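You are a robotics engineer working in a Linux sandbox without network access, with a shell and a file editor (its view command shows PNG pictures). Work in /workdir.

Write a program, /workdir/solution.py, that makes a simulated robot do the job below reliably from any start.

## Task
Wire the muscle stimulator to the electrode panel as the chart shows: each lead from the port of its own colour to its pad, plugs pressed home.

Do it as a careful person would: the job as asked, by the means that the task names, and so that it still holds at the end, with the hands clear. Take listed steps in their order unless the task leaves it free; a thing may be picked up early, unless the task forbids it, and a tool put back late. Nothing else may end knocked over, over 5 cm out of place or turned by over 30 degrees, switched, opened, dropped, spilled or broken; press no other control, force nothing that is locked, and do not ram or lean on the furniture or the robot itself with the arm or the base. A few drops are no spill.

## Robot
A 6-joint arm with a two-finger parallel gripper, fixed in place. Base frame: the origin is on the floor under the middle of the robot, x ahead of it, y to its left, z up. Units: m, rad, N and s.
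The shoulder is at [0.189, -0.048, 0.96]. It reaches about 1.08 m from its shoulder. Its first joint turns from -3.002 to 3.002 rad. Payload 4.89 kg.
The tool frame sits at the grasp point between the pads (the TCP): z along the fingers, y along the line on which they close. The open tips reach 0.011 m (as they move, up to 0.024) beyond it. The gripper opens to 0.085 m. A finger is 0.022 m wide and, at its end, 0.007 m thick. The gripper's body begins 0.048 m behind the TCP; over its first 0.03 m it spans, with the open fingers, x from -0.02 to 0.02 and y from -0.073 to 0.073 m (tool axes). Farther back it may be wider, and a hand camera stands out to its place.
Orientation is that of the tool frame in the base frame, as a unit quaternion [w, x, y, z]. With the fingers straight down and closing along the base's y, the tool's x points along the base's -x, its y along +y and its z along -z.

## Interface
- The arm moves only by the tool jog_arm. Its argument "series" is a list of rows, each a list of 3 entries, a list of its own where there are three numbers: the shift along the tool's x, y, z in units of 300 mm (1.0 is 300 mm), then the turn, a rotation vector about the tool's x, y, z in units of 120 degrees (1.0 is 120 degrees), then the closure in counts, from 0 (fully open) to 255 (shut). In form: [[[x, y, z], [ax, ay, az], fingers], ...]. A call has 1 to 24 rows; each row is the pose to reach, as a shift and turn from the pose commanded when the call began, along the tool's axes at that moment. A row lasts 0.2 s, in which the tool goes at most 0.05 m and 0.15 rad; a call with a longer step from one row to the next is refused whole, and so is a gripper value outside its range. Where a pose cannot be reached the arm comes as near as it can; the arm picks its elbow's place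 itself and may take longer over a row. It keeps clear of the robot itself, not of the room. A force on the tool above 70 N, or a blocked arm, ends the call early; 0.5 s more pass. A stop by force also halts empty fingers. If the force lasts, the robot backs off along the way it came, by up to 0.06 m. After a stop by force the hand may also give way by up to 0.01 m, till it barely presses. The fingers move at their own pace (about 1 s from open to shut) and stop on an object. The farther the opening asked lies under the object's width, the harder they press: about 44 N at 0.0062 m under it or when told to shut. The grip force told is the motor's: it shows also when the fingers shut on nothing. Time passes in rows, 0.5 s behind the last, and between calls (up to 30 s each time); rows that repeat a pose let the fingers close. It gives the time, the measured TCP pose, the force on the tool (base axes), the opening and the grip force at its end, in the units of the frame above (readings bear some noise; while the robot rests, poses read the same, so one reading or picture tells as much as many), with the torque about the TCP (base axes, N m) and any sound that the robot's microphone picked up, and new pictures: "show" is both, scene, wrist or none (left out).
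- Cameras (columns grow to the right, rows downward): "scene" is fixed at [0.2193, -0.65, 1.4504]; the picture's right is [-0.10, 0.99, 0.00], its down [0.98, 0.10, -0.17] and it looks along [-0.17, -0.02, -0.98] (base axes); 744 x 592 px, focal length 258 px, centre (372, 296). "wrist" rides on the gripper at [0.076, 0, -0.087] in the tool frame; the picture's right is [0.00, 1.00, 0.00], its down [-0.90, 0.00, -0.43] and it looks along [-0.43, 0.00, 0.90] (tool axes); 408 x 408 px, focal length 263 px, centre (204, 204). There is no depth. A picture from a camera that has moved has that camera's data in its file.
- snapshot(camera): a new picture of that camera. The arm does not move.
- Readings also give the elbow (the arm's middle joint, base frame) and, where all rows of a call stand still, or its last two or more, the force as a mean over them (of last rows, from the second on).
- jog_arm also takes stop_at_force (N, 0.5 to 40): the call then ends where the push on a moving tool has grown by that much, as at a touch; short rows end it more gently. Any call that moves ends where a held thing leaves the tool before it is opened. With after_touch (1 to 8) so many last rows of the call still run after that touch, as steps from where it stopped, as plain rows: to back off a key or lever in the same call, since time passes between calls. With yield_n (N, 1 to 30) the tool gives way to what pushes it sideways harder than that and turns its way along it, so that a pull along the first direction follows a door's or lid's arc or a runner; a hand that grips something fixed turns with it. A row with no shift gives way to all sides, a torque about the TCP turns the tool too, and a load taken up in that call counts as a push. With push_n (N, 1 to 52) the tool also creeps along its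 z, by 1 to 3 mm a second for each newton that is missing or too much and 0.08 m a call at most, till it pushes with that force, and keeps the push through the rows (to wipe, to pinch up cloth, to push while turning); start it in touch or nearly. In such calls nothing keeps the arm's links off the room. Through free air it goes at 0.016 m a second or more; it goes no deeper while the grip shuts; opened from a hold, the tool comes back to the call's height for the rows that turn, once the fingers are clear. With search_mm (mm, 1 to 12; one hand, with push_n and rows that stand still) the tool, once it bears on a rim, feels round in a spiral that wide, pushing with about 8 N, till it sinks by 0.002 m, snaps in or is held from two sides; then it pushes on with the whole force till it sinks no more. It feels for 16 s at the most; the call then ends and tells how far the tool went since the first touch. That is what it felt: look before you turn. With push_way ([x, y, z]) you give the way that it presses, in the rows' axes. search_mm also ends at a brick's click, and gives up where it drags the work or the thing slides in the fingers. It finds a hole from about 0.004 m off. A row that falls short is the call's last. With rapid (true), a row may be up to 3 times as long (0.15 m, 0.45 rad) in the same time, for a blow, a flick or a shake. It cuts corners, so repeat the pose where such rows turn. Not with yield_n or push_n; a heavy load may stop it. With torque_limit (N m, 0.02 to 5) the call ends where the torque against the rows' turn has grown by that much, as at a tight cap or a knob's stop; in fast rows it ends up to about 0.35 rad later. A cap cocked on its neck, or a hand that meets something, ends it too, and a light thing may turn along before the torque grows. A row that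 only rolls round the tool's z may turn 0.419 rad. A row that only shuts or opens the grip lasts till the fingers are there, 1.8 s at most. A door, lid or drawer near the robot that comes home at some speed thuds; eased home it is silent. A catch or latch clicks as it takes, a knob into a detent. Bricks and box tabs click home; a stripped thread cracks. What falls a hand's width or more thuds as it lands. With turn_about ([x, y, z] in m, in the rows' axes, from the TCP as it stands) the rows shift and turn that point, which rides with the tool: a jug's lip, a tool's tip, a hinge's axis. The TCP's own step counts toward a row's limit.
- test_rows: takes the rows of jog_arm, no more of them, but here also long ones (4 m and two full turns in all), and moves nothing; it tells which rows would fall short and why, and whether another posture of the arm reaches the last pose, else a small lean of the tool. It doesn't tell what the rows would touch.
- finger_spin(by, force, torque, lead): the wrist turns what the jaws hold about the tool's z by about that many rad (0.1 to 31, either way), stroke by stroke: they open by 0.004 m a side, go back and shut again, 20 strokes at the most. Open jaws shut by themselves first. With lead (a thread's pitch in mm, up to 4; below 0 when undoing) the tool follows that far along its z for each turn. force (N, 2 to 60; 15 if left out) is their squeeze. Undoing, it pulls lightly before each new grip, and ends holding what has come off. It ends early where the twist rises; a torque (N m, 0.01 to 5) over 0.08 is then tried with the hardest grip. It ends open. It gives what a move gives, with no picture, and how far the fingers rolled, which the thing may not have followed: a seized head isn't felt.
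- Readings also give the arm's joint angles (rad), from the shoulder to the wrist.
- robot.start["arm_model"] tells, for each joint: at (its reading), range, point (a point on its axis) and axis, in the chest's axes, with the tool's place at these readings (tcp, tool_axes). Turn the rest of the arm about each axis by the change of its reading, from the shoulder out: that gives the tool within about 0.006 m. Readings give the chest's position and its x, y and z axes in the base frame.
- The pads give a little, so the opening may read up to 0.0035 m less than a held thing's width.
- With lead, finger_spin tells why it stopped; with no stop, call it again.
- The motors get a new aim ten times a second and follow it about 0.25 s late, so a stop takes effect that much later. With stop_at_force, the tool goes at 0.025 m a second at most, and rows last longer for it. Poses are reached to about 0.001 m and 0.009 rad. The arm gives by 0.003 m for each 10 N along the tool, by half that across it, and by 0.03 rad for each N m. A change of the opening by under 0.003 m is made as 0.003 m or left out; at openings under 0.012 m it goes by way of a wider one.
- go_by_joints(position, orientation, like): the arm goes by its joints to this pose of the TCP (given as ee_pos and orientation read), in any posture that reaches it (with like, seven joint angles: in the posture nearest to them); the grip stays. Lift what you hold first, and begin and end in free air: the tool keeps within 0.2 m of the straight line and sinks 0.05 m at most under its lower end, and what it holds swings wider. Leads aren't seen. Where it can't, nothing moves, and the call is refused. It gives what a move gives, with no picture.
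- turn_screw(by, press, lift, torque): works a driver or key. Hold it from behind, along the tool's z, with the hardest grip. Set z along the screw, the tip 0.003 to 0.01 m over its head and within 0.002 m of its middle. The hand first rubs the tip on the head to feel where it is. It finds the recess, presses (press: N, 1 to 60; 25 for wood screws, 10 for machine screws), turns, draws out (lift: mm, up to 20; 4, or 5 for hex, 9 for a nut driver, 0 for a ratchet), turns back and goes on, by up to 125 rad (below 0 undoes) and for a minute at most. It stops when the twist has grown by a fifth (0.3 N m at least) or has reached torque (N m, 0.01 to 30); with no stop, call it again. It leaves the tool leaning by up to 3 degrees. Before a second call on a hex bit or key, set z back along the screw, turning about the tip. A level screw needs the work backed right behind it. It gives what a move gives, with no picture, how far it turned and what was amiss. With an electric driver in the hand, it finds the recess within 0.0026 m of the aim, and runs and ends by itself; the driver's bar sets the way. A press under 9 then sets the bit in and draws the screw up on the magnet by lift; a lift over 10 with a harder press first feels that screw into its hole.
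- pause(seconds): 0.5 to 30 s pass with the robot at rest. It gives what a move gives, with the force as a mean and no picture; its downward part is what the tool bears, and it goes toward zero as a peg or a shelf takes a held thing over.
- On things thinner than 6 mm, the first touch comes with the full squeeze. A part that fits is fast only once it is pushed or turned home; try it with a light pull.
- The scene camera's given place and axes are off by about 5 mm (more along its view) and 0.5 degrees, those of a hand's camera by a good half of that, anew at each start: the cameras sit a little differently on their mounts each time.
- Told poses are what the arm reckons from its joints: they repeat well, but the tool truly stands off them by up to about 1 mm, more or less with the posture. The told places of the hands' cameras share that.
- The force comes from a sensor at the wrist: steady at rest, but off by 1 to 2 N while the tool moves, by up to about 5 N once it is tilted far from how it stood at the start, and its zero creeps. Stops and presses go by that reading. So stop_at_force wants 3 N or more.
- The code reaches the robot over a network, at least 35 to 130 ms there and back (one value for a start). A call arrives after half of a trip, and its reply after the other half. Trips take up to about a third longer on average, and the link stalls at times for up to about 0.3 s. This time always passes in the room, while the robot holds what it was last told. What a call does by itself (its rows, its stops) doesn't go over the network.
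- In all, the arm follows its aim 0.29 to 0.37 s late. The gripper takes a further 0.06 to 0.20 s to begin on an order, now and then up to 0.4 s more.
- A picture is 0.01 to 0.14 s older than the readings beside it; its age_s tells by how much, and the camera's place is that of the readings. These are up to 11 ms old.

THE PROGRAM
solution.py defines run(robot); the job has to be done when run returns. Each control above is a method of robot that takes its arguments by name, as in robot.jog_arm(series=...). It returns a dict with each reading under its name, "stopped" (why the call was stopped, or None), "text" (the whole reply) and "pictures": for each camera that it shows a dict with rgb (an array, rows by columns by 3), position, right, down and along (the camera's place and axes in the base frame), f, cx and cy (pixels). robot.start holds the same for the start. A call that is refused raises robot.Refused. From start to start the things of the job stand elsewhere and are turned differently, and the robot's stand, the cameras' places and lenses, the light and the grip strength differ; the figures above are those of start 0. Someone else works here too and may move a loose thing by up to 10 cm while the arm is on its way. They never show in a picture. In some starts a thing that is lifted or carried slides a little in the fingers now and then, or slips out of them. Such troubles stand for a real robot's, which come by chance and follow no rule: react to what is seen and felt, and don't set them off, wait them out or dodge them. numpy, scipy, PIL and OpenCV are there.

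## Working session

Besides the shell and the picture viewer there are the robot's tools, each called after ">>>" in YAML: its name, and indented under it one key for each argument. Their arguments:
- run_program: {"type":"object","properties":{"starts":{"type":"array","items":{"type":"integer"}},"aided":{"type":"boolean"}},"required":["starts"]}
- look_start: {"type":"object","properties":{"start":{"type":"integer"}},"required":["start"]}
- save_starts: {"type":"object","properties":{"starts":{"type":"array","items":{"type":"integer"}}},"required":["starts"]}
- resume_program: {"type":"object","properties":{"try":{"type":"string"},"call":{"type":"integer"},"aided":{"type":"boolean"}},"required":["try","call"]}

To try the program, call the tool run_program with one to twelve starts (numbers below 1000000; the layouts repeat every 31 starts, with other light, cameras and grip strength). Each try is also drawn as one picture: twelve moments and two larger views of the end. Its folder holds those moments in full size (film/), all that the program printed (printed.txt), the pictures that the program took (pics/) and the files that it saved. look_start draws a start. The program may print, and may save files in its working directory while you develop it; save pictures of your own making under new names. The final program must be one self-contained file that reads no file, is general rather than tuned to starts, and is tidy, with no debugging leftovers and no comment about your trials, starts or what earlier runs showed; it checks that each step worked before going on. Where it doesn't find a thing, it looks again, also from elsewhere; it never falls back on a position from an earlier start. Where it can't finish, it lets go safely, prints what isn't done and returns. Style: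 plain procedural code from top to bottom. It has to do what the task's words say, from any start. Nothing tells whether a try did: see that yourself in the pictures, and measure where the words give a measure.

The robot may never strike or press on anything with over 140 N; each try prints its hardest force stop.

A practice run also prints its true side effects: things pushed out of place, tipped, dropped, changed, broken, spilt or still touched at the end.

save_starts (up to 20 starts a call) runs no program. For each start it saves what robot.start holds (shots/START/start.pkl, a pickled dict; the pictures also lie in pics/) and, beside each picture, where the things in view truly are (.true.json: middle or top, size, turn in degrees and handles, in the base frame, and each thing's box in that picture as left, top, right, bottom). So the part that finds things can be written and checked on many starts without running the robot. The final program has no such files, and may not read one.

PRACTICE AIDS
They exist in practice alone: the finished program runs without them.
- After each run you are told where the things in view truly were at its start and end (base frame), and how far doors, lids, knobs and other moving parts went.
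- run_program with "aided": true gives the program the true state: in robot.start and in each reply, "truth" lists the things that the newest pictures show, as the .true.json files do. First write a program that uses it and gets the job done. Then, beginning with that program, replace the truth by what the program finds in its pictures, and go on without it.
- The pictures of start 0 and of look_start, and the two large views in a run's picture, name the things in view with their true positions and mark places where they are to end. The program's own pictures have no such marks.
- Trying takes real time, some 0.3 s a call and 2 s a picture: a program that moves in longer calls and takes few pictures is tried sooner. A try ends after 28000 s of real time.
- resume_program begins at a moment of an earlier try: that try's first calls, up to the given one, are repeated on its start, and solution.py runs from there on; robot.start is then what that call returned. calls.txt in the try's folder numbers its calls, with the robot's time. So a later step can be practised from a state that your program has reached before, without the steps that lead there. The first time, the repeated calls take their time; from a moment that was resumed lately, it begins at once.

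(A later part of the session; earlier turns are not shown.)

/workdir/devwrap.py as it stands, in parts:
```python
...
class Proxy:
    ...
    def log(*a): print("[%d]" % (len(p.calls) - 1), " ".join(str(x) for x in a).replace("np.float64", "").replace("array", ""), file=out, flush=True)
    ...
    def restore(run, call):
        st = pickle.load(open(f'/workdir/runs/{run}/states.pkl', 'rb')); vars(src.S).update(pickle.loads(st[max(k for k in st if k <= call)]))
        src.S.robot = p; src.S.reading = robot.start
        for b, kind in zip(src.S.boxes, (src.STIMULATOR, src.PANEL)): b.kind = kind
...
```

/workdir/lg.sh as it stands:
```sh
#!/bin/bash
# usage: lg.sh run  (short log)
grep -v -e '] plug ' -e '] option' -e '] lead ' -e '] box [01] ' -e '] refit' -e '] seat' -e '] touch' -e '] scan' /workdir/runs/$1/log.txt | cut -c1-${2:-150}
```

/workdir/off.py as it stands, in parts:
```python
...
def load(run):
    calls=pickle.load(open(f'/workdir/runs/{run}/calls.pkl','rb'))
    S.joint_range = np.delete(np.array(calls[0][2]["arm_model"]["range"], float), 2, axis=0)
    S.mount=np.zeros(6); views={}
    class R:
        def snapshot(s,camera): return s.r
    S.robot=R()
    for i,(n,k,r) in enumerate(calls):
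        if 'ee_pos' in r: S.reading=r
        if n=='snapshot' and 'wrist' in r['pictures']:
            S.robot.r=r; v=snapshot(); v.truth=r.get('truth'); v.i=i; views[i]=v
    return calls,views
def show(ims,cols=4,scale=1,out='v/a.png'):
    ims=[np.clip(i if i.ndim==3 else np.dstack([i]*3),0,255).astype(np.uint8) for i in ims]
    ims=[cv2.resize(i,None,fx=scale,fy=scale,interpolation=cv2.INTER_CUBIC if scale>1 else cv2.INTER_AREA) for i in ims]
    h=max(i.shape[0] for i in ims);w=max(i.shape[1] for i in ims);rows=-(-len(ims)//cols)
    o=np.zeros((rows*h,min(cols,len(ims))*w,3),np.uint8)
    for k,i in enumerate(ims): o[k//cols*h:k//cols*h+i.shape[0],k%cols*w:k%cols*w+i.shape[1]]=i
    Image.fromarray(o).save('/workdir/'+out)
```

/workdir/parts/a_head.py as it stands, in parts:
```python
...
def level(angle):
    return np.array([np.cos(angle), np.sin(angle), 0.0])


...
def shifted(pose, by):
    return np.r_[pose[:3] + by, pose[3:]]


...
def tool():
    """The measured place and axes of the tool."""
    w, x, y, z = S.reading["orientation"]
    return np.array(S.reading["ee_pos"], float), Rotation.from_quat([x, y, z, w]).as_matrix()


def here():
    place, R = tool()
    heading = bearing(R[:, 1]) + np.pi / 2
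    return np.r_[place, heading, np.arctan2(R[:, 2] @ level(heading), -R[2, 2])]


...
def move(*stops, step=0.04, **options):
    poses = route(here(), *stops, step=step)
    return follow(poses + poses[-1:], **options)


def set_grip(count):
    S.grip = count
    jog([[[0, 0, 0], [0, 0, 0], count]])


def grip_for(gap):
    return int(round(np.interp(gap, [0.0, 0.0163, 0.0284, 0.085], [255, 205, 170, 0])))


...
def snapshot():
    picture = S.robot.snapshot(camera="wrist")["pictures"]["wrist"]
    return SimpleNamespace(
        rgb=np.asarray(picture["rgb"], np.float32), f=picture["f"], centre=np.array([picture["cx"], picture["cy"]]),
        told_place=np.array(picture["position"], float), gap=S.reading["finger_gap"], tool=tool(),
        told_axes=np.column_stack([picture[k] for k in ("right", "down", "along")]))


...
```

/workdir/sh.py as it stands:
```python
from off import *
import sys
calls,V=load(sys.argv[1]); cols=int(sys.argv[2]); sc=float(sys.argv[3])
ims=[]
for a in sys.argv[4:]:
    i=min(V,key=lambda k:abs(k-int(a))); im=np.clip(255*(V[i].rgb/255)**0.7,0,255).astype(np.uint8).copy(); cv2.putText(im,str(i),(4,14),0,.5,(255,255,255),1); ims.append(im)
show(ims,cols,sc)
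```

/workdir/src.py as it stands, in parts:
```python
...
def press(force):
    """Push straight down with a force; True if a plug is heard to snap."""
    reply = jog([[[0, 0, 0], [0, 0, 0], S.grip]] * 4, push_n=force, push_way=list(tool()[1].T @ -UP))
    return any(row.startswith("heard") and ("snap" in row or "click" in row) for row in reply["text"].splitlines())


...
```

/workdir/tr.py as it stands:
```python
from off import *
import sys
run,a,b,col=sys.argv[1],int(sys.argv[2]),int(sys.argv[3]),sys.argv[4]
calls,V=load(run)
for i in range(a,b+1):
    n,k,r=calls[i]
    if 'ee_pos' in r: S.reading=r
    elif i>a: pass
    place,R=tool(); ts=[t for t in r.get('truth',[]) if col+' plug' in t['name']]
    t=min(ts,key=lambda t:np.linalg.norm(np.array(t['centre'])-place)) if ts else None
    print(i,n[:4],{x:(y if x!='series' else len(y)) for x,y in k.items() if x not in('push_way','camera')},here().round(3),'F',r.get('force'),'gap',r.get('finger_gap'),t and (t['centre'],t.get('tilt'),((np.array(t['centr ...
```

View /workdir/start0/pics/000_wrist.png

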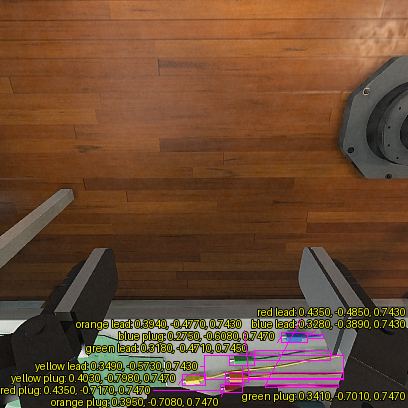

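```bash
cd /workdir && python3 res.py 018 | cut -c1-900; ./lg.sh 018_start0 | head -90
```

```text
018_start0 [1307] real time 2533 cpu 126 | grip ['43.5'] | run-ups ['0.005'] | extra probes 83 | home -6.8..0.9
     148:FAILED 162:shift 256:FAILED 274:FAILED 292:FAILED 297:shift 322:PULLED 324:AFRESH 331:MOVED 387:FAILED 502:shift 511:shift 579:FAILED 675:FAILED 731:FAILED 753:FAILED 758:shift 783:PULLED 787:AFRESH 794:MOVED 825:sideways 832:FAILED 854:FAILED 911:FAILED 975:FAILED 990:shift 1012:shift 1019:GONE 1043:FAILED 1065:FAILED 1088:FAILED 1110:FAILED 1132:FAILED 1155:FAILED 1165:shift 1165:pinch  1186:shift 1186:pinch  1307:NO CHOICE [1307] PRINT not done: the lead from port 1 to pad D [1307] PRINT not done: the lead from port 2 to pad C 1307:FILLED 6
     [(1065, 'stopped in row 3: the held thing left the tool; the commanded pose is '), (1132, 'stopped in row 3: the held thing left the tool; the commanded pose is '), (1155, 'stopped in row 3: the held thing left the tool; the commanded pose is '), (323, 'heard: pop'), (784, 'heard: pop')]
018_start3 [422] real time 1066 cpu 47 | grip ['28.9'] | run-ups [] | extra probes 0 | home 0.0..0.5
     132:shift 132:pinch  242:sideways 261:shift 261:pinch 
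018_start4 [34] real time 121 cpu 21 | grip [] | run-ups [] | extra probes 0 
     [32] PRINT stopped: the stimulator and the panel were not found [34] PRINT not done: no lead is wired 34:FILLED 0
018_start6 [1839] real time 4371 cpu 219 | grip ['25.7'] | run-ups [] | extra probes 92 | home -3.7..4.1
     28:shift 36:BLOCKED 46:shift 54:BLOCKED 113:COMB 123:COMB 133:COMB 143:COMB 154:PULLED 156:FAILED 170:shift 187:BLOCKED 188:FAILED 205:BLOCKED 206:FAILED 215:shift 284:FAILED 344:FAILED 376:sideways 379:FAILED 392:shift 434:sideways 437:FAILED 499:COMB 509:COMB 519:COMB 529:COMB 540:PULLED 542:FAILED 549:MOVED 570:MOVED 605:FAILED 613:MOVED 615:MOVED 660:COMB 670:COMB 680:COMB 690:COMB 701:PULLED 703:FAILED 711:MOVED 747:sideways 758:COMB 768:COMB 778:COMB 788:COMB 799:PULLED 801:FAILED 809:MOVED 817:shift 834:MOVED 888:FAILED 895:MOVED 897:MOVED 905:shift 908:MOVED 962:FAILED 970:MOVED 972:MOVED 991:FAILED 1043:COMB 1053:COMB 1063:COMB 1073:COMB 1084:PULLED 1086:FAILED 1155:COMB 1165:COMB 1175:COMB 1187:MOVED 1228:COMB 1246:shift 1255:shift 1264:shift 1273:shift 1282:shift 1291:shift 1300:shift 1309:shift 1309:pinch  1325:shift 1325:pinch  1341:shift 1341:pinch  1405:FAILED 1433:FA
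     [(159, 'stopped in row 1: the force on the tool passed its limit at 78 N (the '), (157, 'heard: pop'), (543, 'heard: pop'), (701, 'heard: pop'), (799, 'heard: pop'), (1084, 'heard: pop'), (1177, 'heard: pop')]
018_start7 [398] real time 939 cpu 41 | grip ['33.1'] | run-ups ['0.005'] | extra probes 1 | home 0.1..0.5
     57:shift 57:pinch 
018_start8 [385] real time 1004 cpu 37 | grip ['31.8'] | run-ups ['0.01', '0.015'] | extra probes 1 | home -0.6..0.1
     76:sideways [383] check (0, 3) 0.007 0.22 False [383] check (0, 4) 0.0085 0.27 False
018_start9 [518] real time 1164 cpu 53 | grip ['26.1'] | run-ups ['0.015', '0.005'] | extra probes 13 | home -0.8..1.6
     179:shift 179:pinch  248:FAILED 296:shift 296:pinch  351:shift 360:shift 360:pinch  [516] check (0, 0) 0.0055 0.22 False [516] check (0, 2) 0.0075 0.24 False
018_start11 [1334] real time 2860 cpu 177 | grip ['23.0'] | run-ups [] | extra probes 56 | home -8.2..3.6
     73:FAILED 132:sideways 147:shift 204:shift 277:FAILED 290:shift 429:shift 434:shift 434:pinch  448:shift 453:shift 468:PULLED 472:AFRESH 479:MOVED 497:BLOCKED 498:FAILED 507:shift 516:shift 516:pinch  558:sideways 568:FAILED 571:MOVED 579:shift 583:GONE 588:MOVED 632:MOVED 639:FAILED 642:MOVED 649:FAILED 652:MOVED 659:FAILED 662:MOVED 666:shift 673:MOVED 683:PULLED 685:AFRESH 692:MOVED 701:shift 704:GONE 708:MOVED 717:shift 720:GONE 724:MOVED 746:FAILED 749:MOVED 771:FAILED 774:MOVED 831:MOVED 848:FAILED 851:MOVED 858:travel 11 876:sideways 879:FAILED 887:MOVED 891:shift 891:pinch  908:shift 933:PULLED 935:AFRESH 996:FAILED 1024:FAILED 1037:shift 1060:shift 1060:pinch  1129:sideways 1140:COMB 1149:FAILED 1171:FAILED 1180:shift 1180:pinch  1214:FAILED 1313:shift 1313:pinch  1334:NO CHOICE [1334] PRINT not done: the lead from port 2 to pad C [1334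] PRINT not done: the lead from port 5
     [(1323, 'stopped in row 2: the held thing left the tool; the commanded pose is '), (469, 'heard: pop'), (683, 'heard: pop'), (933, 'heard: pop')]
[18] mount [-0.0017 -0.0008  0.0004 -0.0009  0.0008  0.0017] 0.7391519393941793 0.11353792593014969
[20] PRINT chart: port 1 to pad D, port 2 to pad C, port 3 to pad A, port 4 to pad E, port 5 to pad B
[29] CHOICE 4 (0, 4) (0.785, (0.027), 0.0, 0.0052, (1.5))
[38] gap 0.0136 43.5 [-1.4, -1.1, 1.4]
[39] approach -6.5 turn 0.0 run-up 0.0 2
[42] hover [0.0004 0.0002 0.    ] slide 0.0015 0.17 [-0.0058  0.      0.0263]
[45] probe 0 0 0.0066 [0.5, 2.6, 9.1]
[46] pushed 0.0011 True [0.6, 4.9, 19.0] 0.0136
[52] collar 0.0075 [0.8, 1.3, 2.3]
[53] loaded 0.0004 False [-1.2, 6.2, 32.7] 0.0075
[54] home 0.0007 [-1.2, 1.5, 4.7] 0.0075
[61] CHOICE 4 (1, 1) (0.785, (0.027), 0.0, 0.0052, (1.5))
[70] gap 0.0139 43.6 [1.9, -0.6, -0.6]
[71] approach 0.3 turn 0.0 run-up 0.0 2
[74] hover [-0.0001  0.0004  0.    ] slide 0.001 0.17 [-0.0063  0.      0.027 ]
[77] probe 0 0 0.0106 [-0.1, 4.5, 13.7]
[80] probe 3 0 0.0073 [0.5, 3.2, 9.5]
[81] pushed 0.001 True [-0.5, 5.4, 19.2] 0.0136
[87] collar 0.0082 [1.8, 1.9, 3.7]
[88] loaded 0.0001 False [0.8, 7.7, 31.8] 0.0082
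[89] home 0.0003 [1.7, 1.7, 3.7] 0.0082
[100] CHOICE 1 (0, 1) (0.785, (0.027), 0.0, 0.0022, (0.0))
[111] gap 0.0136 43.7 [-1.8, -1.4, 0.7]
[112] approach -6.5 turn 0.0 run-up 0.0 2
[115] hover [0.0013 0.0002 0.    ] slide 0.0005 0.12 [-0.0041  0.      0.0249]
[118] probe 0 0 0.0081 [3.9, 2.4, 7.5]
[121] probe 3 0 0.0101 [-0.3, 1.9, 12.2]
[124] probe -3 0 0.0079 [-1.6, 2.5, 7.6]
[127] probe 6 0 0.0101 [-0.8, 3.5, 14.1]
[130] probe -6 0 0.0104 [0.0, 3.3, 12.3]
[133] probe 0 2.5 0.0102 [-1.1, 2.7, 12.6]
[136] probe 0 -2.5 0.0082 [4.1, -1.8, 7.1]
[139] probe 9 0 0.0099 [0.1, 3.3, 12.9]
[142] probe -9 0 0.0098 [-0.2, 2.2, 14.0]
[145] probe 0 0 0.0083 [3.5, 2.3, 7.0]
[148] FAILED
[162] CHOICE 1 (0, 1) None
[162] shift namespace(lean=0.01, gap=(0.027), skew=0.0, lift=0.0022, price=(0.0))
[171] gap 0.016 44.1 [0.2, -0.3, 0.5]
[182] CHOICE 0 (0, 0) (0.785, (0.027), 0.0, 0.0022, (0.0))
[193] gap 0.0136 44.0 [-1.3, -1.2, 1.2]
[194] approach -6.5 turn 0.0 run-up 0.0 2
[197] hover [0.0009 0.0004 0.    ] slide 0.0005 0.13 [-0.0036  0.      0.0252]
[200] probe 0 0 0.0083 [-2.5, 2.5, 9.2]
[203] probe 3 0 0.0083 [3.2, 2.4, 9.5]
[206] probe -3 0 0.0108 [-0.2, 3.1, 13.4]
[209] probe 6 0 0.0109 [-0.2, 2.4, 12.7]
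[212] probe -6 0 0.0107 [-0.7, 2.5, 12.3]
[215] probe 0 2.5 0.0108 [0.1, 2.7, 13.2]
[218] probe 0 -2.5 0.0107 [-0.6, 3.1, 15.3]
[221] probe 9 0 0.0106 [-0.1, 3.4, 12.4]
[224] probe -9 0 0.0106 [0.6, 2.4, 12.9]
[227] probe 0 0 0.0083 [-1.9, 2.4, 9.3]
[228] pushed 0.0017 True [-2.7, 2.4, 15.4] 0.0136
[234] collar 0.0071 [1.9, 1.0, 3.0]
[235] loaded 0.0008 False [-1.6, 3.2, 33.0] 0.0071
[236] home 0.0009 [-0.8, 2.1, 5.4] 0.0071
[243] CHOICE 0 (1, 3) (0.785, (0.027), 0.0, 0.0052, (1.5))
[254] gap 0.0163 43.7 [1.3, -0.9, -1.6]
[256] FAILED
[261] CHOICE 0 (1, 3) (0.785, (0.027), 0.0, 0.0052, (1.5))
[272] gap 0.0163 43.6 [1.6, -1.7, -1.6]
[274] FAILED
[279] CHOICE 0 (1, 3) (0.785, (0.027), 0.0, 0.0052, (1.5))
[290] gap 0.0163 44.0 [0.6, -1.6, -1.1]
[292] FAILED
[297] CHOICE 0 (1, 3) (0.785, (0.027), 0.0, 0.0052, (1.5))
[297] shift namespace(lean=0.01, gap=(0.027), skew=0.0, lift=0.0052, price=(1.5))
[306] gap 0.015 43.6 [0.5, -0.9, 0.5]
[307] place [ 0.0397  0.0304 -0.      0.      0.    ]
[322] PULLED OUT 0.0136 [1.5, -2.1, -7.5]
[324] AFRESH None 0.0136
[331] BOX MOVED
[339] CHOICE 2 (0, 2) (0.785, (0.027), 0.0, 0.0022, (0.0))
[350] gap 0.0136 44.1 [-1.5, -1.8, 0.9]
[351] approach -6.5 turn 0.0 run-up 0.0 2
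[354] hover [0.0006 0.0003 0.    ] slide 0.001 0.13 [-0.0044  0.      0.0247]
[357] probe 0 0 0.0079 [-0.4, 2.7, 9.3]
[360] probe 3 0 0.0103 [-0.2, 3.0, 13.6]
[363] probe -3 0 0.0106 [0.0, 3.7, 13.5]
[366] probe 6 0 0.0106 [1.0, 2.5, 13.1]
[369] probe -6 0 0.0102 [0.1, 2.3, 13.4]
[372] probe 0 2.5 0.0104 [0.0, 3.3, 13.6]
[375] probe 0 -2.5 0.0093 [0.8, 0.4, 9.2]
[378] probe 9 0 0.0102 [1.0, 2.9, 12.5]
[381] probe -9 0 0.0103 [-0.2, 2.4, 12.5]
[384] probe 0 0 0.0084 [0.1, 2.9, 7.9]
[387] FAILED
[400] CHOICE 2 (0, 2) (0.785, (0.027), 0.0, 0.0022, (0.0))
[411] gap 0.0143 43.9 [-0.3, -2.3, 1.7]
```

```bash
cd /workdir && grep -n -e '^\[24[0-9]\]' -e '^\[25[0-9]\]' runs/018_start0/log.txt | cut -c1-170 | grep -v -e 'option' ; python3 tr.py 018_start0 248 256 green; grep -h -e '] gap' -B1 runs/018_start*/log.txt | grep -v '^--' | paste - - | awk '{print}' | grep -v 'gap 0.013[0-9]' | cut -c1-150
```

```text
175:[241] box 0 (0.86, ([-0.001 ,  0.0002,  0.    ]), (0.001), [1, 3])
176:[241] box 1 (0.9, ([0.0003, 0.0003, 0.    ]), (-0.0), [0, 2, 3, 4])
177:[243] plug (0, ([ 0.3571, -0.5995,  0.7462]), (4.14), (0.0), (0.3), (0.13))
178:[243] plug (1, ([ 0.433 , -0.684 ,  0.7463]), (4.25), (-0.0), (0.14), (0.09))
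179:[243] plug (1, ([ 0.4414, -0.2434,  0.7462]), (2.17), (0.0), (-0.03), (0.07))
180:[243] plug (2, ([ 0.2817, -0.3519,  0.7465]), (1.88), (0.0), (0.13), (0.09))
181:[243] plug (2, ([ 0.4043, -0.795 ,  0.7462]), (-1.35), (0.0), (-0.05), (0.11))
182:[243] plug (3, ([ 0.2766, -0.6087,  0.7462]), (4.75), (0.0), (-0.19), (0.07))
183:[243] plug (3, ([ 0.3579, -0.1704,  0.7467]), (1.77), (0.0), (-0.0), (0.08))
185:[243] lead 1 hidden 0.85
187:[243] lead 2 hidden 0.84
189:[243] lead 3 hidden 5.26
191:[243] CHOICE 0 (1, 3) (0.785, (0.027), 0.0, 0.0052, (1.5))
192:[248] refit [ 0.3567 -0.5993  0.7465] 4.146 0.0 0.27 0.11 2
193:[251] refit [ 0.3567 -0.5994  0.7466] 4.147 0.0 0.27 0.11 3
194:[254] gap 0.0163 43.7 [1.3, -0.9, -1.6]
195:[256] FAILED
196:[259] box 0 (0.85, ([-0.0009,  0.0001,  0.    ]), (-0.0), [1, 3])
197:[259] box 1 (0.89, ([0.0005, 0.0004, 0.    ]), (0.001), [0, 2, 3, 4])
248 snap {} [ 0.444 -0.296  0.967  3.154  0.224] F None gap None ([0.522, -0.266, 0.799], 2, array([-114.,   28.,  146.])) [] 
249 jog_ {'series': 2} [ 0.365 -0.587  0.814  4.142  0.784] F [0.8, -1.3, -1.5] gap 0.0272 ([0.356, -0.599, 0.748], 90, array([-36.,   1.,  58.])) [] 
250 jog_ {'series': 2, 'stop_at_force': 6} [ 0.365 -0.587  0.788  4.15   0.784] F [0.3, -1.4, -1.8] gap 0.0272 ([0.356, -0.599, 0.748], 90, array([-17.,   1.,  39.])) [] 
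251 snap {} [ 0.365 -0.587  0.788  4.15   0.784] F None gap None ([0.356, -0.599, 0.748], 90, array([-17.,   1.,  39.])) [] 
252 jog_ {'series': 2} [ 0.364 -0.587  0.787  4.151  0.788] F [0.8, -1.3, -1.6] gap 0.0272 ([0.356, -0.599, 0.748], 90, array([-17.,   0.,  38.])) [] 
253 jog_ {'series': 2, 'stop_at_force': 6} [ 0.365 -0.586  0.769  4.139  0.783] F [1.2, -0.7, -1.3] gap 0.0272 ([0.356, -0.599, 0.748], 90, array([-4.,  0., 26.])) [] 
254 jog_ {'series': 1} [ 0.365 -0.586  0.769  4.141  0.781] F [1.3, -0.9, -1.6] gap 0.0163 ([0.356, -0.6, 0.748], 90, array([-3., -0., 26.])) [] 
255 jog_ {'series': 1} [ 0.365 -0.586  0.769  4.141  0.781] F [1.2, -0.9, -1.4] gap 0.0272 ([0.356, -0.6, 0.748], 90, array([-3., -0., 27.])) [] 
256 jog_ {'series': 3} [ 0.365 -0.587  0.849  4.141  0.781] F [1.6, -1.7, -2.4] gap 0.0272 ([0.356, -0.6, 0.748], 90, array([-60.,   0.,  83.])) [] 
[168] refit [ 0.4422 -0.2444  0.7463] 2.131 -0.0 -0.21 0.15 3	[171] gap 0.016 44.1 [0.2, -0.3, 0.5]
[251] refit [ 0.3567 -0.5994  0.7466] 4.147 0.0 0.27 0.11 3	[254] gap 0.0163 43.7 [1.3, -0.9, -1.6]
[269] refit [ 0.3567 -0.5996  0.7462] 4.146 0.0 0.25 0.11 3	[272] gap 0.0163 43.6 [1.6, -1.7, -1.6]
[287] refit [ 0.3567 -0.5996  0.7465] 4.148 0.0 0.27 0.11 3	[290] gap 0.0163 44.0 [0.6, -1.6, -1.1]
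[303] refit [ 0.3572 -0.5995  0.7476] 4.143 -0.03 0.32 0.14 3	[306] gap 0.015 43.6 [0.5, -0.9, 0.5]
[408] refit [ 0.2656 -0.3516  0.7499] 2.277 0.0 -0.02 0.09 3	[411] gap 0.0143 43.9 [-0.3, -2.3, 1.7]
[517] refit [ 0.443  -0.2407  0.7469] 2.32 -0.0 0.25 0.12 3	[520] gap 0.016 43.6 [0.6, -0.9, 1.3]
[692] refit [ 0.3541 -0.3062  0.7476] 3.617 0.03 -0.23 0.11 3	[695] gap 0.015 44.2 [1.1, -3.1, 0.8]
[748] refit [ 0.3541 -0.3038  0.7479] 3.694 0.04 -0.22 0.11 3	[751] gap 0.016 43.5 [0.1, -2.0, -1.5]
[764] refit [ 0.3542 -0.3033  0.7478] 3.693 -0.04 -0.36 0.15 3	[767] gap 0.015 43.3 [1.3, -1.6, 3.1]
[849] refit [ 0.3638 -0.7019  0.7605] -1.391 0.18 0.94 0.35 3	[852] gap 0.0017 43.6 [1.6, -0.3, 0.5]
[997] refit [ 0.3703 -0.7081  0.7462] -0.377 0.0 -0.18 0.21 3	[1000] gap 0.0156 43.7 [0.4, -2.6, 4.8]
[1038] refit [ 0.4089 -0.3406  0.7482] 2.401 -0.0 -0.24 0.06 3	[1041] gap 0.0173 43.8 [-1.0, -2.3, 0.0]
[1061] refit [ 0.3435 -0.4712  0.7497] 0.686 0.0 -0.28 0.16 3	[1064] gap 0.0143 44.0 [-0.1, 0.5, 5.6]
[1083] refit [ 0.4084 -0.3405  0.7475] 2.372 -0.0 -0.2 0.06 3	[1086] gap 0.0163 43.2 [-1.0, -3.1, 0.7]
[1105] refit [ 0.4105 -0.3378  0.7479] 2.306 -0.0 -0.25 0.06 3	[1108] gap 0.0167 43.4 [-1.0, -2.7, 0.9]
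[211] refit [ 0.7828 -0.3233  0.7481] 6.833 -0.0 0.06 0.14 3	[214] gap 0.0144 23.4 [-1.4, -1.0, 0.4]
[237] refit [ 0.7601 -0.3016  0.7481] 7.135 0.0 0.14 0.13 3	[240] gap 0.0153 23.0 [2.6, 1.1, 1.1]
[296] refit [ 0.7633 -0.3039  0.7483] 7.442 -0.0 0.23 0.14 3	[299] gap 0.0155 23.0 [0.3, 0.3, -0.1]
[355] refit [ 0.7587 -0.3032  0.7483] 7.419 0.0 0.04 0.11 3	[358] gap 0.014 23.1 [3.2, 1.0, 0.5]
[741] refit [ 0.7992 -0.3736  0.749 ] 6.972 0.01 -0.22 0.1 3	[744] gap 0.0168 22.5 [1.8, 1.2, 0.1]
[766] refit [ 0.8001 -0.3748  0.7488] 6.941 0.0 -0.22 0.1 3	[769] gap 0.0168 23.1 [2.2, 1.3, 0.4]
[843] refit [ 0.6188 -0.4843  0.7967] 6.375 -0.03 -0.0 0.12 1	[846] gap 0.0 18.6 [4.0, 7.4, 16.8]
[863] refit [ 0.6165 -0.479   0.7945] 6.459 -0.02 -0.0 0.12 3	[866] gap 0.014 23.2 [1.7, 1.5, 0.8]
[956] refit [ 0.3803 -0.3327  0.7541] 8.608 0.01 -0.22 0.1 3	[959] gap 0.0144 22.9 [0.9, -1.0, 0.3]
[1017] refit [ 0.3786 -0.3373  0.7505] 8.454 -0.0 -0.07 0.1 3	[1020] gap 0.014 22.0 [1.3, -0.6, -0.1]
[1043] refit [ 0.3837 -0.3374  0.7501] 7.811 -0.06 -0.07 0.11 3	[1046] gap 0.014 23.1 [-0.5, 0.4, -0.2]
[1166] refit [ 0.8003 -0.3752  0.7508] 6.934 0.0 0.25 0.1 3	[1169] gap 0.0168 23.1 [1.7, 1.4, 0.6]
[1209] refit [ 0.5724 -0.3441  0.7481] 3.298 0.0 -0.1 0.11 3	[1212] gap 0.016 22.6 [-2.4, -1.3, 3.7]
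[221] refit [ 0.7852 -0.475   0.7721] 0.51 -0.76 -0.18 0.09 3	[224] gap 0.0144 26.4 [0.7, 0.4, -0.4]
[398] refit [ 0.8211 -0.4098  0.7517] 0.766 -0.39 0.06 0.13 1	[401] gap 0.0144 25.9 [1.1, 0.0, 0.1]
[725] refit [ 0.3004 -0.4037  0.745 ] -2.957 0.0 0.07 0.09 2	[728] gap 0.0147 25.8 [-0.1, -0.7, 2.4]
[823] refit [ 0.2725 -0.5163  0.7468] -2.766 -0.06 -0.04 0.13 3	[826] gap 0.0144 25.4 [0.6, -0.6, 0.4]
[986] refit [ 0.4722 -0.4167  0.7503] 1.848 -0.34 0.13 0.14 3	[989] gap 0.0157 25.9 [0.9, 0.7, -1.4]
[1106] refit [ 0.2854 -0.3969  0.7447] -2.6 0.0 0.17 0.1 2	[1109] gap 0.0141 25.8 [-0.5, -0.9, 6.0]
[1428] refit [ 0.6539 -0.3848  0.7447] -1.638 0.0 0.23 0.22 3	[1431] gap 0.0168 26.1 [1.3, -2.3, 6.9]
[1452] refit [ 0.6543 -0.3843  0.7447] -1.604 0.0 0.22 0.22 3	[1455] gap 0.0163 26.0 [0.6, -2.0, 6.3]
[1474] refit [ 0.6567 -0.3827  0.7487] -1.619 -0.21 0.3 0.21 3	[1477] gap 0.0163 25.4 [0.5, -0.7, 0.3]
[1498] refit [ 0.6588 -0.3858  0.7447] -1.485 0.0 0.19 0.2 3	[1501] gap 0.0168 25.6 [-0.1, -0.9, 7.7]
[1522] refit [ 0.6587 -0.3858  0.7447] -1.421 0.0 0.18 0.19 3	[1525] gap 0.0168 26.0 [1.1, -0.9, 7.9]
[1546] refit [ 0.6587 -0.3858  0.7448] -1.36 0.0 0.18 0.19 3	[1549] gap 0.0168 25.6 [2.0, -0.4, 7.1]
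[1700] refit [ 0.6275 -0.4554  0.7528] 1.852 -0.57 0.39 0.11 3	[1703] gap 0.0163 25.3 [0.5, -0.7, 0.7]
[1734] refit [ 0.6286 -0.455   0.753 ] 1.852 -0.58 -0.43 0.13 3	[1737] gap 0.0168 25.2 [0.8, 0.1, -1.2]
[1768] refit [ 0.6283 -0.4547  0.7514] 1.84 -0.44 0.42 0.15 3	[1771] gap 0.0168 25.7 [1.1, 0.0, -1.8]
[1802] refit [ 0.6281 -0.4543  0.7525] 1.827 -0.54 0.48 0.13 3	[1805] gap 0.0168 26.0 [0.7, -0.3, -0.7]
```

```bash
cd /workdir && python3 sh.py 018_start0 3 1.2 14 246 250
```

```text
(no output)
```

View /workdir/v/a.png

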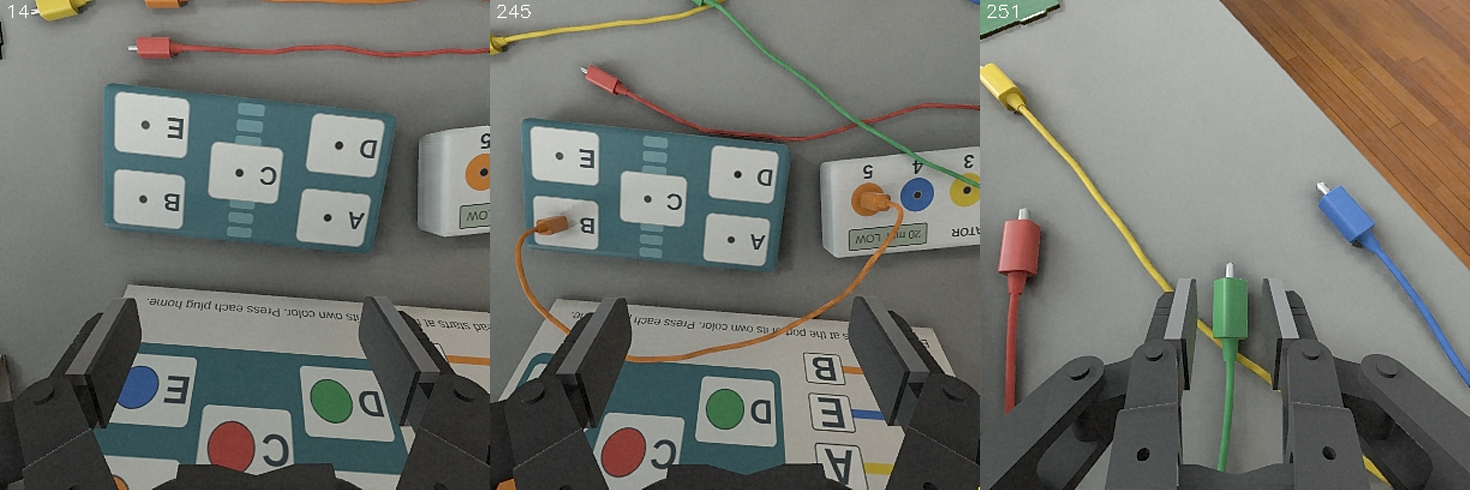

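```bash
cd /workdir && cat > exp_on.py <<'E'
restore("018_start0", 253)
S.grip = grip_for(0.027)
p0 = here()
side = level(p0[3] + np.pi/2)
def st(t):
    tr=[x for x in S.reading.get('truth',[]) if 'green plug' in x['name']]
    tr=min(tr,key=lambda t:np.linalg.norm(np.array(t['centre'])-p0[:3])) if tr else None
    log(t, S.reading['finger_gap'], S.reading['force'], (here()-p0).round(4), tr and {k:v for k,v in tr.items() if k not in('box','name')})
snapshot()
set_grip(SHUT); st('first'); snapshot()
for way in (1,-1):
    set_grip(grip_for(0.022)); st('open')
    move(shifted(p0, way*0.006*side), step=0.01); st('pushed'); snapshot()
    set_grip(SHUT); st('shut'); snapshot()
    set_grip(grip_for(0.027)); move(p0); snapshot()
set_grip(SHUT); st('again')
jog([[[0,0,0],[0,0,0],S.grip]]*6, push_n=12, push_way=list(tool()[1].T @ -UP)); st('pressed'); snapshot()
press(1); st('eased')
move(shifted(here(),0.05*UP)); st('lifted'); snapshot()
E
```

```text
(no output)
```

>>> resume_program:
  try: "018_start0"
  call: 253
  aided: true

```text
start 0: the program ran to its end; ended at 427 s after 25 calls; force stops 0; side effects: stim green lead b is still touched; picture: runs/019_start0/film.png
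truly, at the start (base frame, m): blue lead middle [0.328, -0.389, 0.743]; blue plug middle [0.359, -0.169, 0.747], turned -127.0 degrees; blue plug middle [0.275, -0.608, 0.747], turned -154.0 degrees; yellow lead middle [0.349, -0.573, 0.743]; yellow plug middle [0.282, -0.351, 0.747], turned -90.0 degrees; yellow plug middle [0.403, -0.798, 0.747], turned -19.0 degrees; green lead middle [0.318, -0.471, 0.745]; green plug middle [0.31, -0.241, 0.747], turned -51.0 degrees; green plug middle [0.341, -0.701, 0.747], turned -57.0 degrees; orange lead middle [0.394, -0.477, 0.743]; orange plug middle [0.393, -0.245, 0.747], turned -108.0 degrees; orange plug middle [0.395, -0.708, 0.747], turned -93.0 degrees; red lead middle [0.435, -0.485, 0.743]; red plug middle [0.435, -0.253, 0.747], turned -98.0 degrees; red plug middle [0.435, -0.717, 0.747], turned -106.0 degrees
truly, at the end (base frame, m): blue lead middle [0.328, -0.389, 0.743]; blue plug middle [0.275, -0.608, 0.747], turned -151.0 degrees; yellow lead middle [0.355, -0.571, 0.743]; yellow plug middle [0.403, -0.796, 0.747], turned -20.0 degrees; green lead middle [0.475, -0.421, 0.799]; green plug middle [0.356, -0.601, 0.795], turned 169.0 degrees; orange lead middle [0.602, -0.586, 0.861]; orange plug middle [0.564, -0.728, 0.786], turned 180.0 degrees; red lead middle [0.466, -0.464, 0.743]; red plug middle [0.432, -0.685, 0.747], turned -29.0 degrees; back electrode panel middle [0.541, -0.638, 0.756], turned -96.0 degrees; muscle stimulator middle [0.539, -0.353, 0.762], turned -84.0 degrees; green mailer left inner wall middle [0.391, -0.886, 0.741], turned to 0.0 degrees (shut 90.0, open 0.0); green mailer left wall top middle [0.391, -0.92, 0.741], turned to 0.0 degrees (shut 90.0, open 0.0);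 green mailer left outer wall middle [0.391, -0.955, 0.741], turned to -0.0 degrees (shut 90.0, open 0.0); green mailer left front ear middle [0.305, -0.965, 0.741], turned to -0.0 degrees (shut 90.0, open 0.0)
truly, parts that move: green mailer left inner wall turns from 90 (shut) to 0 (open) degrees: 0 at the start, 0 to 0 on the way, 0 at the end; green mailer left wall top turns from 90 (shut) to 0 (open) degrees: 0 at the start, 0 to 0 on the way, 0 at the end; green mailer left outer wall turns from 90 (shut) to 0 (open) degrees: -0 at the start, -0 to -0 on the way, -0 at the end; green mailer left front ear turns from 90 (shut) to 0 (open) degrees: -0 at the start, -0 to -0 on the way, -0 at the end
```

```bash
cd /workdir && cut -c1-220 runs/019_start0/log.txt; cat > /tmp/c.py <<'E'
import sys; sys.path.insert(0,'/workdir')
from off import *
calls=pickle.load(open(f'/workdir/runs/{sys.argv[1]}/calls.pkl','rb'))
ims=[]
for i,(n,k,r) in enumerate(calls):
    if n=='snapshot':
        im=np.clip(255*(np.asarray(r['pictures']['wrist']['rgb'])/255)**0.7,0,255).astype(np.uint8)[230:370,144:264].copy()
        im=cv2.resize(im,None,fx=3,fy=3,interpolation=cv2.INTER_CUBIC); cv2.putText(im,str(i),(4,14),0,.5,(255,255,255),1); ims.append(im)
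show(ims,5,1)
E
python3 /tmp/c.py 019_start0
```

```text
[2] first 0.0163 [1.5, -0.9, -1.4] [-0.0001  0.     -0.0001  0.002  -0.002 ] {'centre': [0.356, -0.6, 0.748], 'size': [0.014, 0.014, 0.048], 'yaw': 147.0, 'tilt': 90, 'foot_top_z': [0.739, 0.758]}
[4] open 0.0221 [1.3, -0.5, -1.3] [-0.0001  0.      0.      0.002  -0.002 ] {'centre': [0.356, -0.6, 0.748], 'size': [0.014, 0.014, 0.048], 'yaw': 147.0, 'tilt': 90, 'foot_top_z': [0.739, 0.758]}
[5] pushed 0.0221 [0.2, -1.3, -2.5] [ 0.0055 -0.0036  0.0001  0.0025  0.0003] {'centre': [0.359, -0.602, 0.748], 'size': [0.014, 0.014, 0.048], 'yaw': 149.0, 'tilt': 90, 'foot_top_z': [0.739, 0.757]}
[7] shut 0.016 [0.5, -1.6, -2.7] [ 0.0055 -0.0036  0.0002  0.0025  0.0003] {'centre': [0.362, -0.604, 0.748], 'size': [0.014, 0.014, 0.048], 'yaw': 149.0, 'tilt': 90, 'foot_top_z': [0.739, 0.757]}
[12] open 0.0218 [1.2, -1.6, -2.1] [-0.0001  0.0002  0.      0.0025  0.0003] {'centre': [0.358, -0.602, 0.748], 'size': [0.014, 0.014, 0.048], 'yaw': 149.0, 'tilt': 90, 'foot_top_z': [0.739, 0.757]}
[13] pushed 0.0218 [1.2, -1.5, -2.5] [-0.0055  0.0025  0.      0.002  -0.002 ] {'centre': [0.352, -0.599, 0.748], 'size': [0.014, 0.014, 0.048], 'yaw': 146.0, 'tilt': 90, 'foot_top_z': [0.739, 0.757]}
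[15] shut 0.0139 [2.4, -3.0, 0.3] [-0.0052  0.0022  0.0009 -0.0061  0.002 ] {'centre': [0.351, -0.598, 0.747], 'size': [0.014, 0.014, 0.048], 'yaw': 147.0, 'tilt': 90, 'foot_top_z': [0.739, 0.755]}
[20] again 0.0136 [0.8, -1.1, -2.0] [-0.0007 -0.0005 -0.0007  0.0016  0.0016] {'centre': [0.355, -0.602, 0.747], 'size': [0.014, 0.014, 0.048], 'yaw': 151.0, 'tilt': 90, 'foot_top_z': [0.74, 0.754]}
[21] pressed 0.0136 [-0.8, -0.9, 10.8] [-0.0001 -0.0006 -0.001  -0.0006  0.0091] {'centre': [0.355, -0.602, 0.747], 'size': [0.014, 0.014, 0.048], 'yaw': 129.0, 'tilt': 90, 'foot_top_z': [0.74, 0.754]}
[23] eased 0.0136 [0.3, -2.3, 0.3] [ 0.0003 -0.0009 -0.0009  0.0021  0.0019] {'centre': [0.355, -0.602, 0.747], 'size': [0.014, 0.014, 0.048], 'yaw': 155.0, 'tilt': 90, 'foot_top_z': [0.74, 0.754]}
[24] lifted 0.0136 [0.3, -1.5, -2.6] [ 0.0003 -0.0003  0.0473  0.0003 -0.0021] {'centre': [0.356, -0.601, 0.795], 'size': [0.014, 0.014, 0.048], 'yaw': 170.0, 'tilt': 90, 'foot_top_z': [0.788, 0.802]}
[25] real time 44 cpu 1
```

View /workdir/v/a.png

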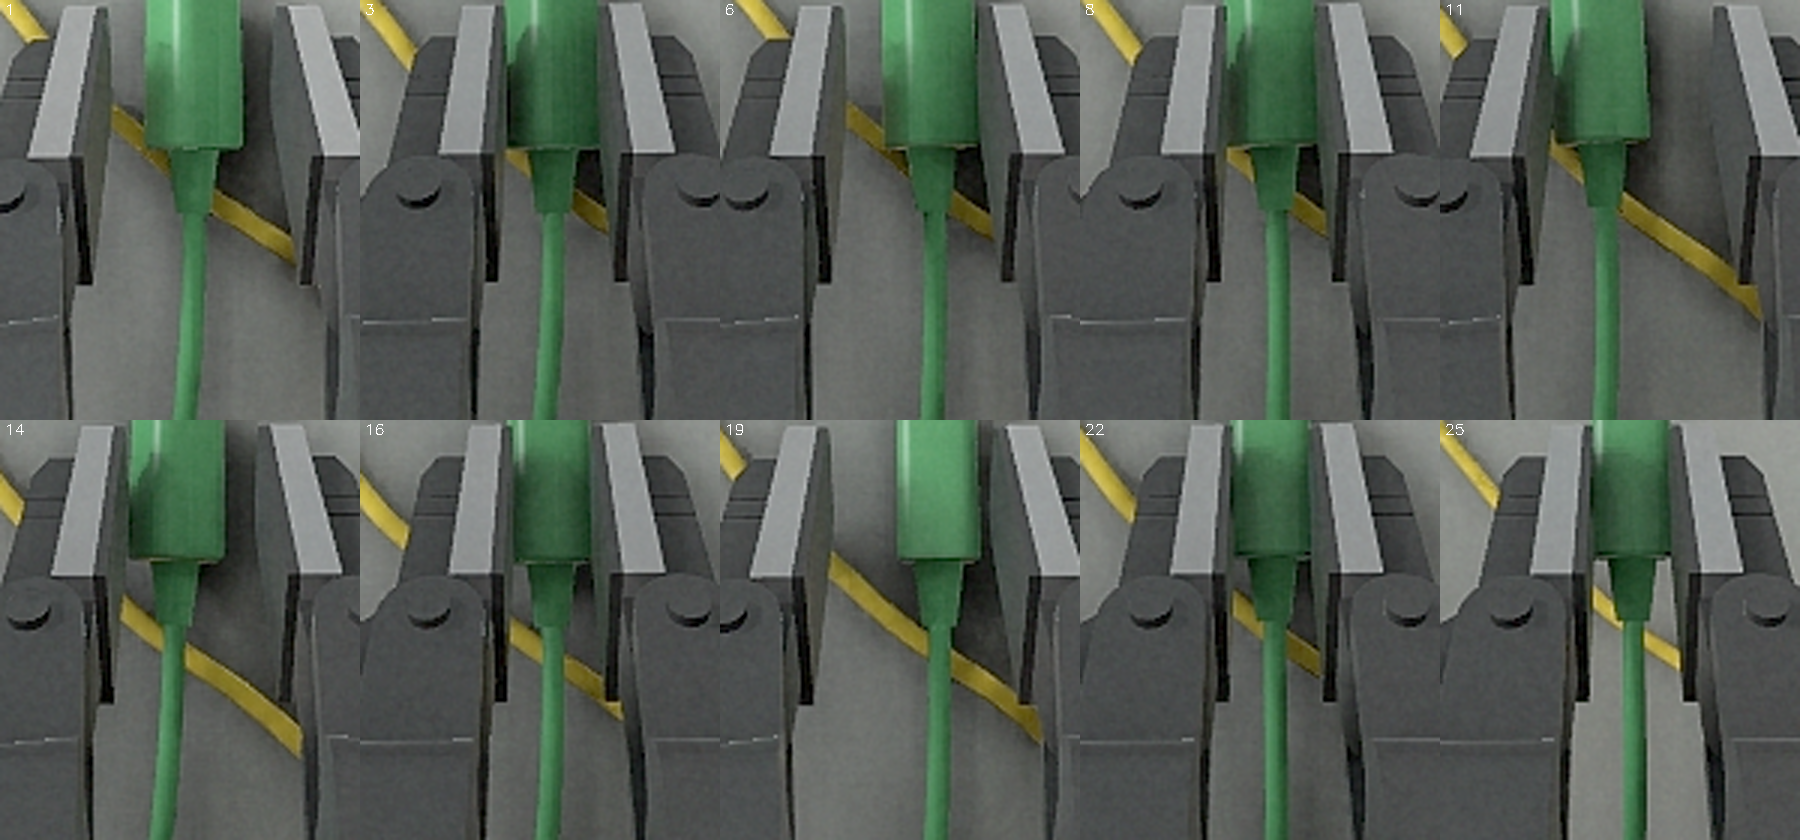

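```bash
cd /workdir && cat > exp_on.py <<'E'
restore("018_start0", 253)
S.grip = grip_for(0.027)
p0 = here()
side = level(p0[3] + np.pi/2)
def st(t):
    tr=[x for x in S.reading.get('truth',[]) if ' plug' in x['name']]
    tr=min(tr,key=lambda t:np.linalg.norm(np.array(t['centre'])-p0[:3])) if tr else None
    log(t, S.reading['finger_gap'], S.reading['force'], (here()-p0).round(4), tr and {k:v for k,v in tr.items() if k not in('box','name','size')})
snapshot()
set_grip(SHUT); st('first'); snapshot()
jog([[[0,0,0],[0,0,0],S.grip]]*6, push_n=12, push_way=list(tool()[1].T @ -UP)); st('pressed'); snapshot()
press(1); st('eased')
set_grip(grip_for(0.027)); move(p0); snapshot()
for way in (-1,1):
    set_grip(grip_for(0.022)); st('open')
    move(shifted(p0, way*0.006*side), step=0.01); st('pushed'); snapshot()
    set_grip(SHUT); st('shut'); snapshot()
    set_grip(grip_for(0.027)); move(p0); snapshot()
E
```

```text
(no output)
```

>>> resume_program:
  try: "018_start0"
  call: 253
  aided: true

```text
start 0: the program ran to its end; ended at 426 s after 25 calls; force stops 0; side effects: stim green lead b is still touched; picture: runs/020_start0/film.png
truly, at the start (base frame, m): blue lead middle [0.328, -0.389, 0.743]; blue plug middle [0.359, -0.169, 0.747], turned -127.0 degrees; blue plug middle [0.275, -0.608, 0.747], turned -154.0 degrees; yellow lead middle [0.349, -0.573, 0.743]; yellow plug middle [0.282, -0.351, 0.747], turned -90.0 degrees; yellow plug middle [0.403, -0.798, 0.747], turned -19.0 degrees; green lead middle [0.318, -0.471, 0.745]; green plug middle [0.31, -0.241, 0.747], turned -51.0 degrees; green plug middle [0.341, -0.701, 0.747], turned -57.0 degrees; orange lead middle [0.394, -0.477, 0.743]; orange plug middle [0.393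, -0.245, 0.747], turned -108.0 degrees; orange plug middle [0.395, -0.708, 0.747], turned -93.0 degrees; red lead middle [0.435, -0.485, 0.743]; red plug middle [0.435, -0.253, 0.747], turned -98.0 degrees; red plug middle [0.435, -0.717, 0.747], turned -106.0 degrees
truly, at the end (base frame, m): blue lead middle [0.328, -0.389, 0.743]; blue plug middle [0.275, -0.608, 0.747], turned -153.0 degrees; yellow lead middle [0.356, -0.57, 0.743]; yellow plug middle [0.403, -0.795, 0.747], turned -49.0 degrees; green lead middle [0.477, -0.421, 0.787]; green plug middle [0.522, -0.266, 0.799], turned 0.0 degrees; green plug middle [0.361, -0.605, 0.747], turned 148.0 degrees; orange lead middle [0.602, -0.586, 0.861]; orange plug middle [0.54, -0.441, 0.799], turned 1.0 degrees; orange plug middle [0.564, -0.728, 0.786], turned 180.0 degrees; red lead middle [0.466, -0.464, 0.743]; red plug middle [0.432, -0.685, 0.747], turned -29.0 degrees; back electrode panel middle [0.541, -0.638, 0.756], turned -96.0 degrees; muscle stimulator middle [0.539, -0.353, 0.762], turned -84.0 degrees; green mailer left inner wall middle [0.391, -0.886, 0.741], turned to 0.0 degrees (shut 90.0, open 0.0); green mailer left wall top middle [0.391, -0.92, 0.741], turned to 0.0 degrees (shut 90.0, open 0.0)
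truly, parts that move: green mailer left inner wall turns from 90 (shut) to 0 (open) degrees: 0 at the start, 0 to 0 on the way, 0 at the end; green mailer left wall top turns from 90 (shut) to 0 (open) degrees: 0 at the start, 0 to 0 on the way, 0 at the end
```

>>> resume_program:
  try: "018_start11"
  call: 239
  aided: true

```text
start 11: the program ran to its end; ended at 400 s after 25 calls; force stops 0; side effects: none; picture: runs/021_start11/film.png
truly, at the start (base frame, m): blue lead middle [0.576, -0.27, 0.743]; blue plug middle [0.808, -0.262, 0.747], turned -156.0 degrees; blue plug middle [0.344, -0.277, 0.747], turned 160.0 degrees; yellow lead middle [0.544, -0.316, 0.743]; yellow plug middle [0.776, -0.321, 0.747], turned 159.0 degrees; yellow plug middle [0.312, -0.31, 0.747], turned 177.0 degrees; green lead middle [0.552, -0.352, 0.743]; green plug middle [0.784, -0.357, 0.747], turned -152.0 degrees; green plug middle [0.321, -0.348, 0.747], turned 167.0 degrees; orange lead middle [0.468, -0.406, 0.744]; orange plug middle [0.691, -0.377, 0.747], turned -120.0 degrees; orange plug middle [0.245, -0.453, 0.747], turned -131.0 degrees; red lead middle [0.583, -0.42, 0.743]; red plug middle [0.815, -0.42, 0.747], turned 178.0 degrees; red plug middle [0.352, -0.418, 0.747], turned 131.0 degrees
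truly, at the end (base frame, m): blue lead middle [0.477, -0.553, 0.856]; blue plug middle [0.652, -0.541, 0.8], turned -99.0 degrees; blue plug middle [0.333, -0.487, 0.786], turned 79.0 degrees; yellow lead middle [0.57, -0.387, 0.747]; yellow plug middle [0.761, -0.296, 0.748], turned 145.0 degrees; yellow plug middle [0.386, -0.334, 0.747], turned 134.0 degrees; green lead middle [0.552, -0.353, 0.743]; green plug middle [0.784, -0.357, 0.747], turned -81.0 degrees; green plug middle [0.321, -0.348, 0.747], turned -28.0 degrees; orange lead middle [0.468, -0.406, 0.744]; orange plug middle [0.692, -0.377, 0.747], turned -23.0 degrees; orange plug middle [0.245, -0.453, 0.747], turned 126.0 degrees; red lead middle [0.583, -0.42, 0.743]; red plug middle [0.815, -0.42, 0.747], turned -173.0 degrees; red plug middle [0.352, -0.418, 0.747], turned 17.0 degrees; black thumb nut middle [0.907, -0.415, 0.747], turned 0.0 degrees
```

```bash
cd /workdir && cut -c1-220 runs/020_start0/log.txt runs/021_start11/log.txt; python3 /tmp/c.py 021_start11
```

```text
[2] first 0.0163 [1.0, -0.9, -1.7] [-0.0001  0.     -0.0001  0.002  -0.002 ] {'centre': [0.356, -0.6, 0.748], 'yaw': 147.0, 'tilt': 90, 'foot_top_z': [0.739, 0.758]}
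[4] pressed 0.0139 [2.1, -0.9, 11.2] [ 0.0006 -0.0004 -0.0041  0.0016  0.0062] {'centre': [0.357, -0.6, 0.747], 'yaw': -28.0, 'tilt': 90, 'foot_top_z': [0.74, 0.754]}
[6] eased 0.0139 [1.5, -1.6, 2.4] [ 0.0002 -0.0007 -0.0039 -0.0004  0.0035] {'centre': [0.356, -0.6, 0.747], 'yaw': -36.0, 'tilt': 90, 'foot_top_z': [0.74, 0.754]}
[10] open 0.0224 [1.2, -2.1, -2.3] [ 0.      0.0004 -0.0016  0.0007 -0.0038] {'centre': [0.356, -0.6, 0.747], 'yaw': 143.0, 'tilt': 90, 'foot_top_z': [0.74, 0.754]}
[11] pushed 0.0224 [2.1, -1.5, -3.2] [-0.0056  0.003   0.0003  0.0007 -0.0038] {'centre': [0.354, -0.599, 0.747], 'yaw': 146.0, 'tilt': 90, 'foot_top_z': [0.74, 0.754]}
[13] shut 0.0139 [2.1, -1.5, -3.0] [-0.0055  0.003   0.0004  0.0007 -0.0038] {'centre': [0.35, -0.597, 0.747], 'yaw': 146.0, 'tilt': 90, 'foot_top_z': [0.74, 0.754]}
[18] open 0.0224 [0.4, -1.4, -1.7] [ 0.      0.0003 -0.0004  0.0002  0.0044] {'centre': [0.352, -0.598, 0.747], 'yaw': 143.0, 'tilt': 90, 'foot_top_z': [0.74, 0.754]}
[19] pushed 0.0224 [0.6, -0.8, -2.6] [ 0.0056 -0.0035 -0.0003  0.0003 -0.0021] {'centre': [0.357, -0.602, 0.747], 'yaw': 145.0, 'tilt': 90, 'foot_top_z': [0.74, 0.754]}
[21] shut 0.0136 [0.5, -1.0, -2.1] [ 0.0055 -0.0035 -0.0002  0.001  -0.0012] {'centre': [0.361, -0.605, 0.747], 'yaw': 146.0, 'tilt': 90, 'foot_top_z': [0.74, 0.754]}
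[25] real time 41 cpu 0
[2] first 0.0155 [2.8, 1.1, 0.9] [0.0001 0.0001 0.0001 0.     0.    ] {'centre': [0.761, -0.301, 0.748], 'yaw': 140.0, 'tilt': 90, 'foot_top_z': [0.739, 0.756]}
[4] pressed 0.0136 [1.3, 3.2, 12.6] [ 0.     -0.0004 -0.0016  0.0008  0.0048] {'centre': [0.761, -0.301, 0.747], 'yaw': -24.0, 'tilt': 91, 'foot_top_z': [0.74, 0.754]}
[6] eased 0.0136 [2.9, 1.3, 1.6] [ 0.     -0.0005 -0.0013  0.      0.    ] {'centre': [0.761, -0.301, 0.747], 'yaw': -31.0, 'tilt': 90, 'foot_top_z': [0.74, 0.754]}
[10] open 0.0216 [3.2, 0.8, 0.2] [-0.0005  0.0006  0.0009  0.      0.    ] {'centre': [0.762, -0.303, 0.748], 'yaw': 140.0, 'tilt': 90, 'foot_top_z': [0.739, 0.756]}
[11] pushed 0.0216 [2.9, 1.3, -0.1] [ 0.0046 -0.0036 -0.0002  0.0013 -0.0029] {'centre': [0.763, -0.303, 0.748], 'yaw': 140.0, 'tilt': 90, 'foot_top_z': [0.739, 0.756]}
[13] shut 0.0153 [3.1, 1.1, 0.4] [ 0.0046 -0.0036  0.      0.0006 -0.0037] {'centre': [0.765, -0.304, 0.748], 'yaw': 141.0, 'tilt': 90, 'foot_top_z': [0.739, 0.756]}
[18] open 0.022 [2.7, 1.1, 0.7] [ 0.0005 -0.0002  0.0002  0.0007  0.0008] {'centre': [0.764, -0.302, 0.747], 'yaw': 143.0, 'tilt': 90, 'foot_top_z': [0.74, 0.755]}
[19] pushed 0.022 [3.3, 0.9, 0.4] [-0.0045  0.004   0.      0.0007  0.0008] {'centre': [0.762, -0.297, 0.748], 'yaw': -136.0, 'tilt': 87, 'foot_top_z': [0.739, 0.756]}
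[21] shut 0.0136 [3.1, 1.0, 0.5] [-0.0045  0.0041 -0.0001  0.0006 -0.0037] {'centre': [0.759, -0.293, 0.748], 'yaw': -130.0, 'tilt': 86, 'foot_top_z': [0.739, 0.756]}
[25] real time 34 cpu 1
```

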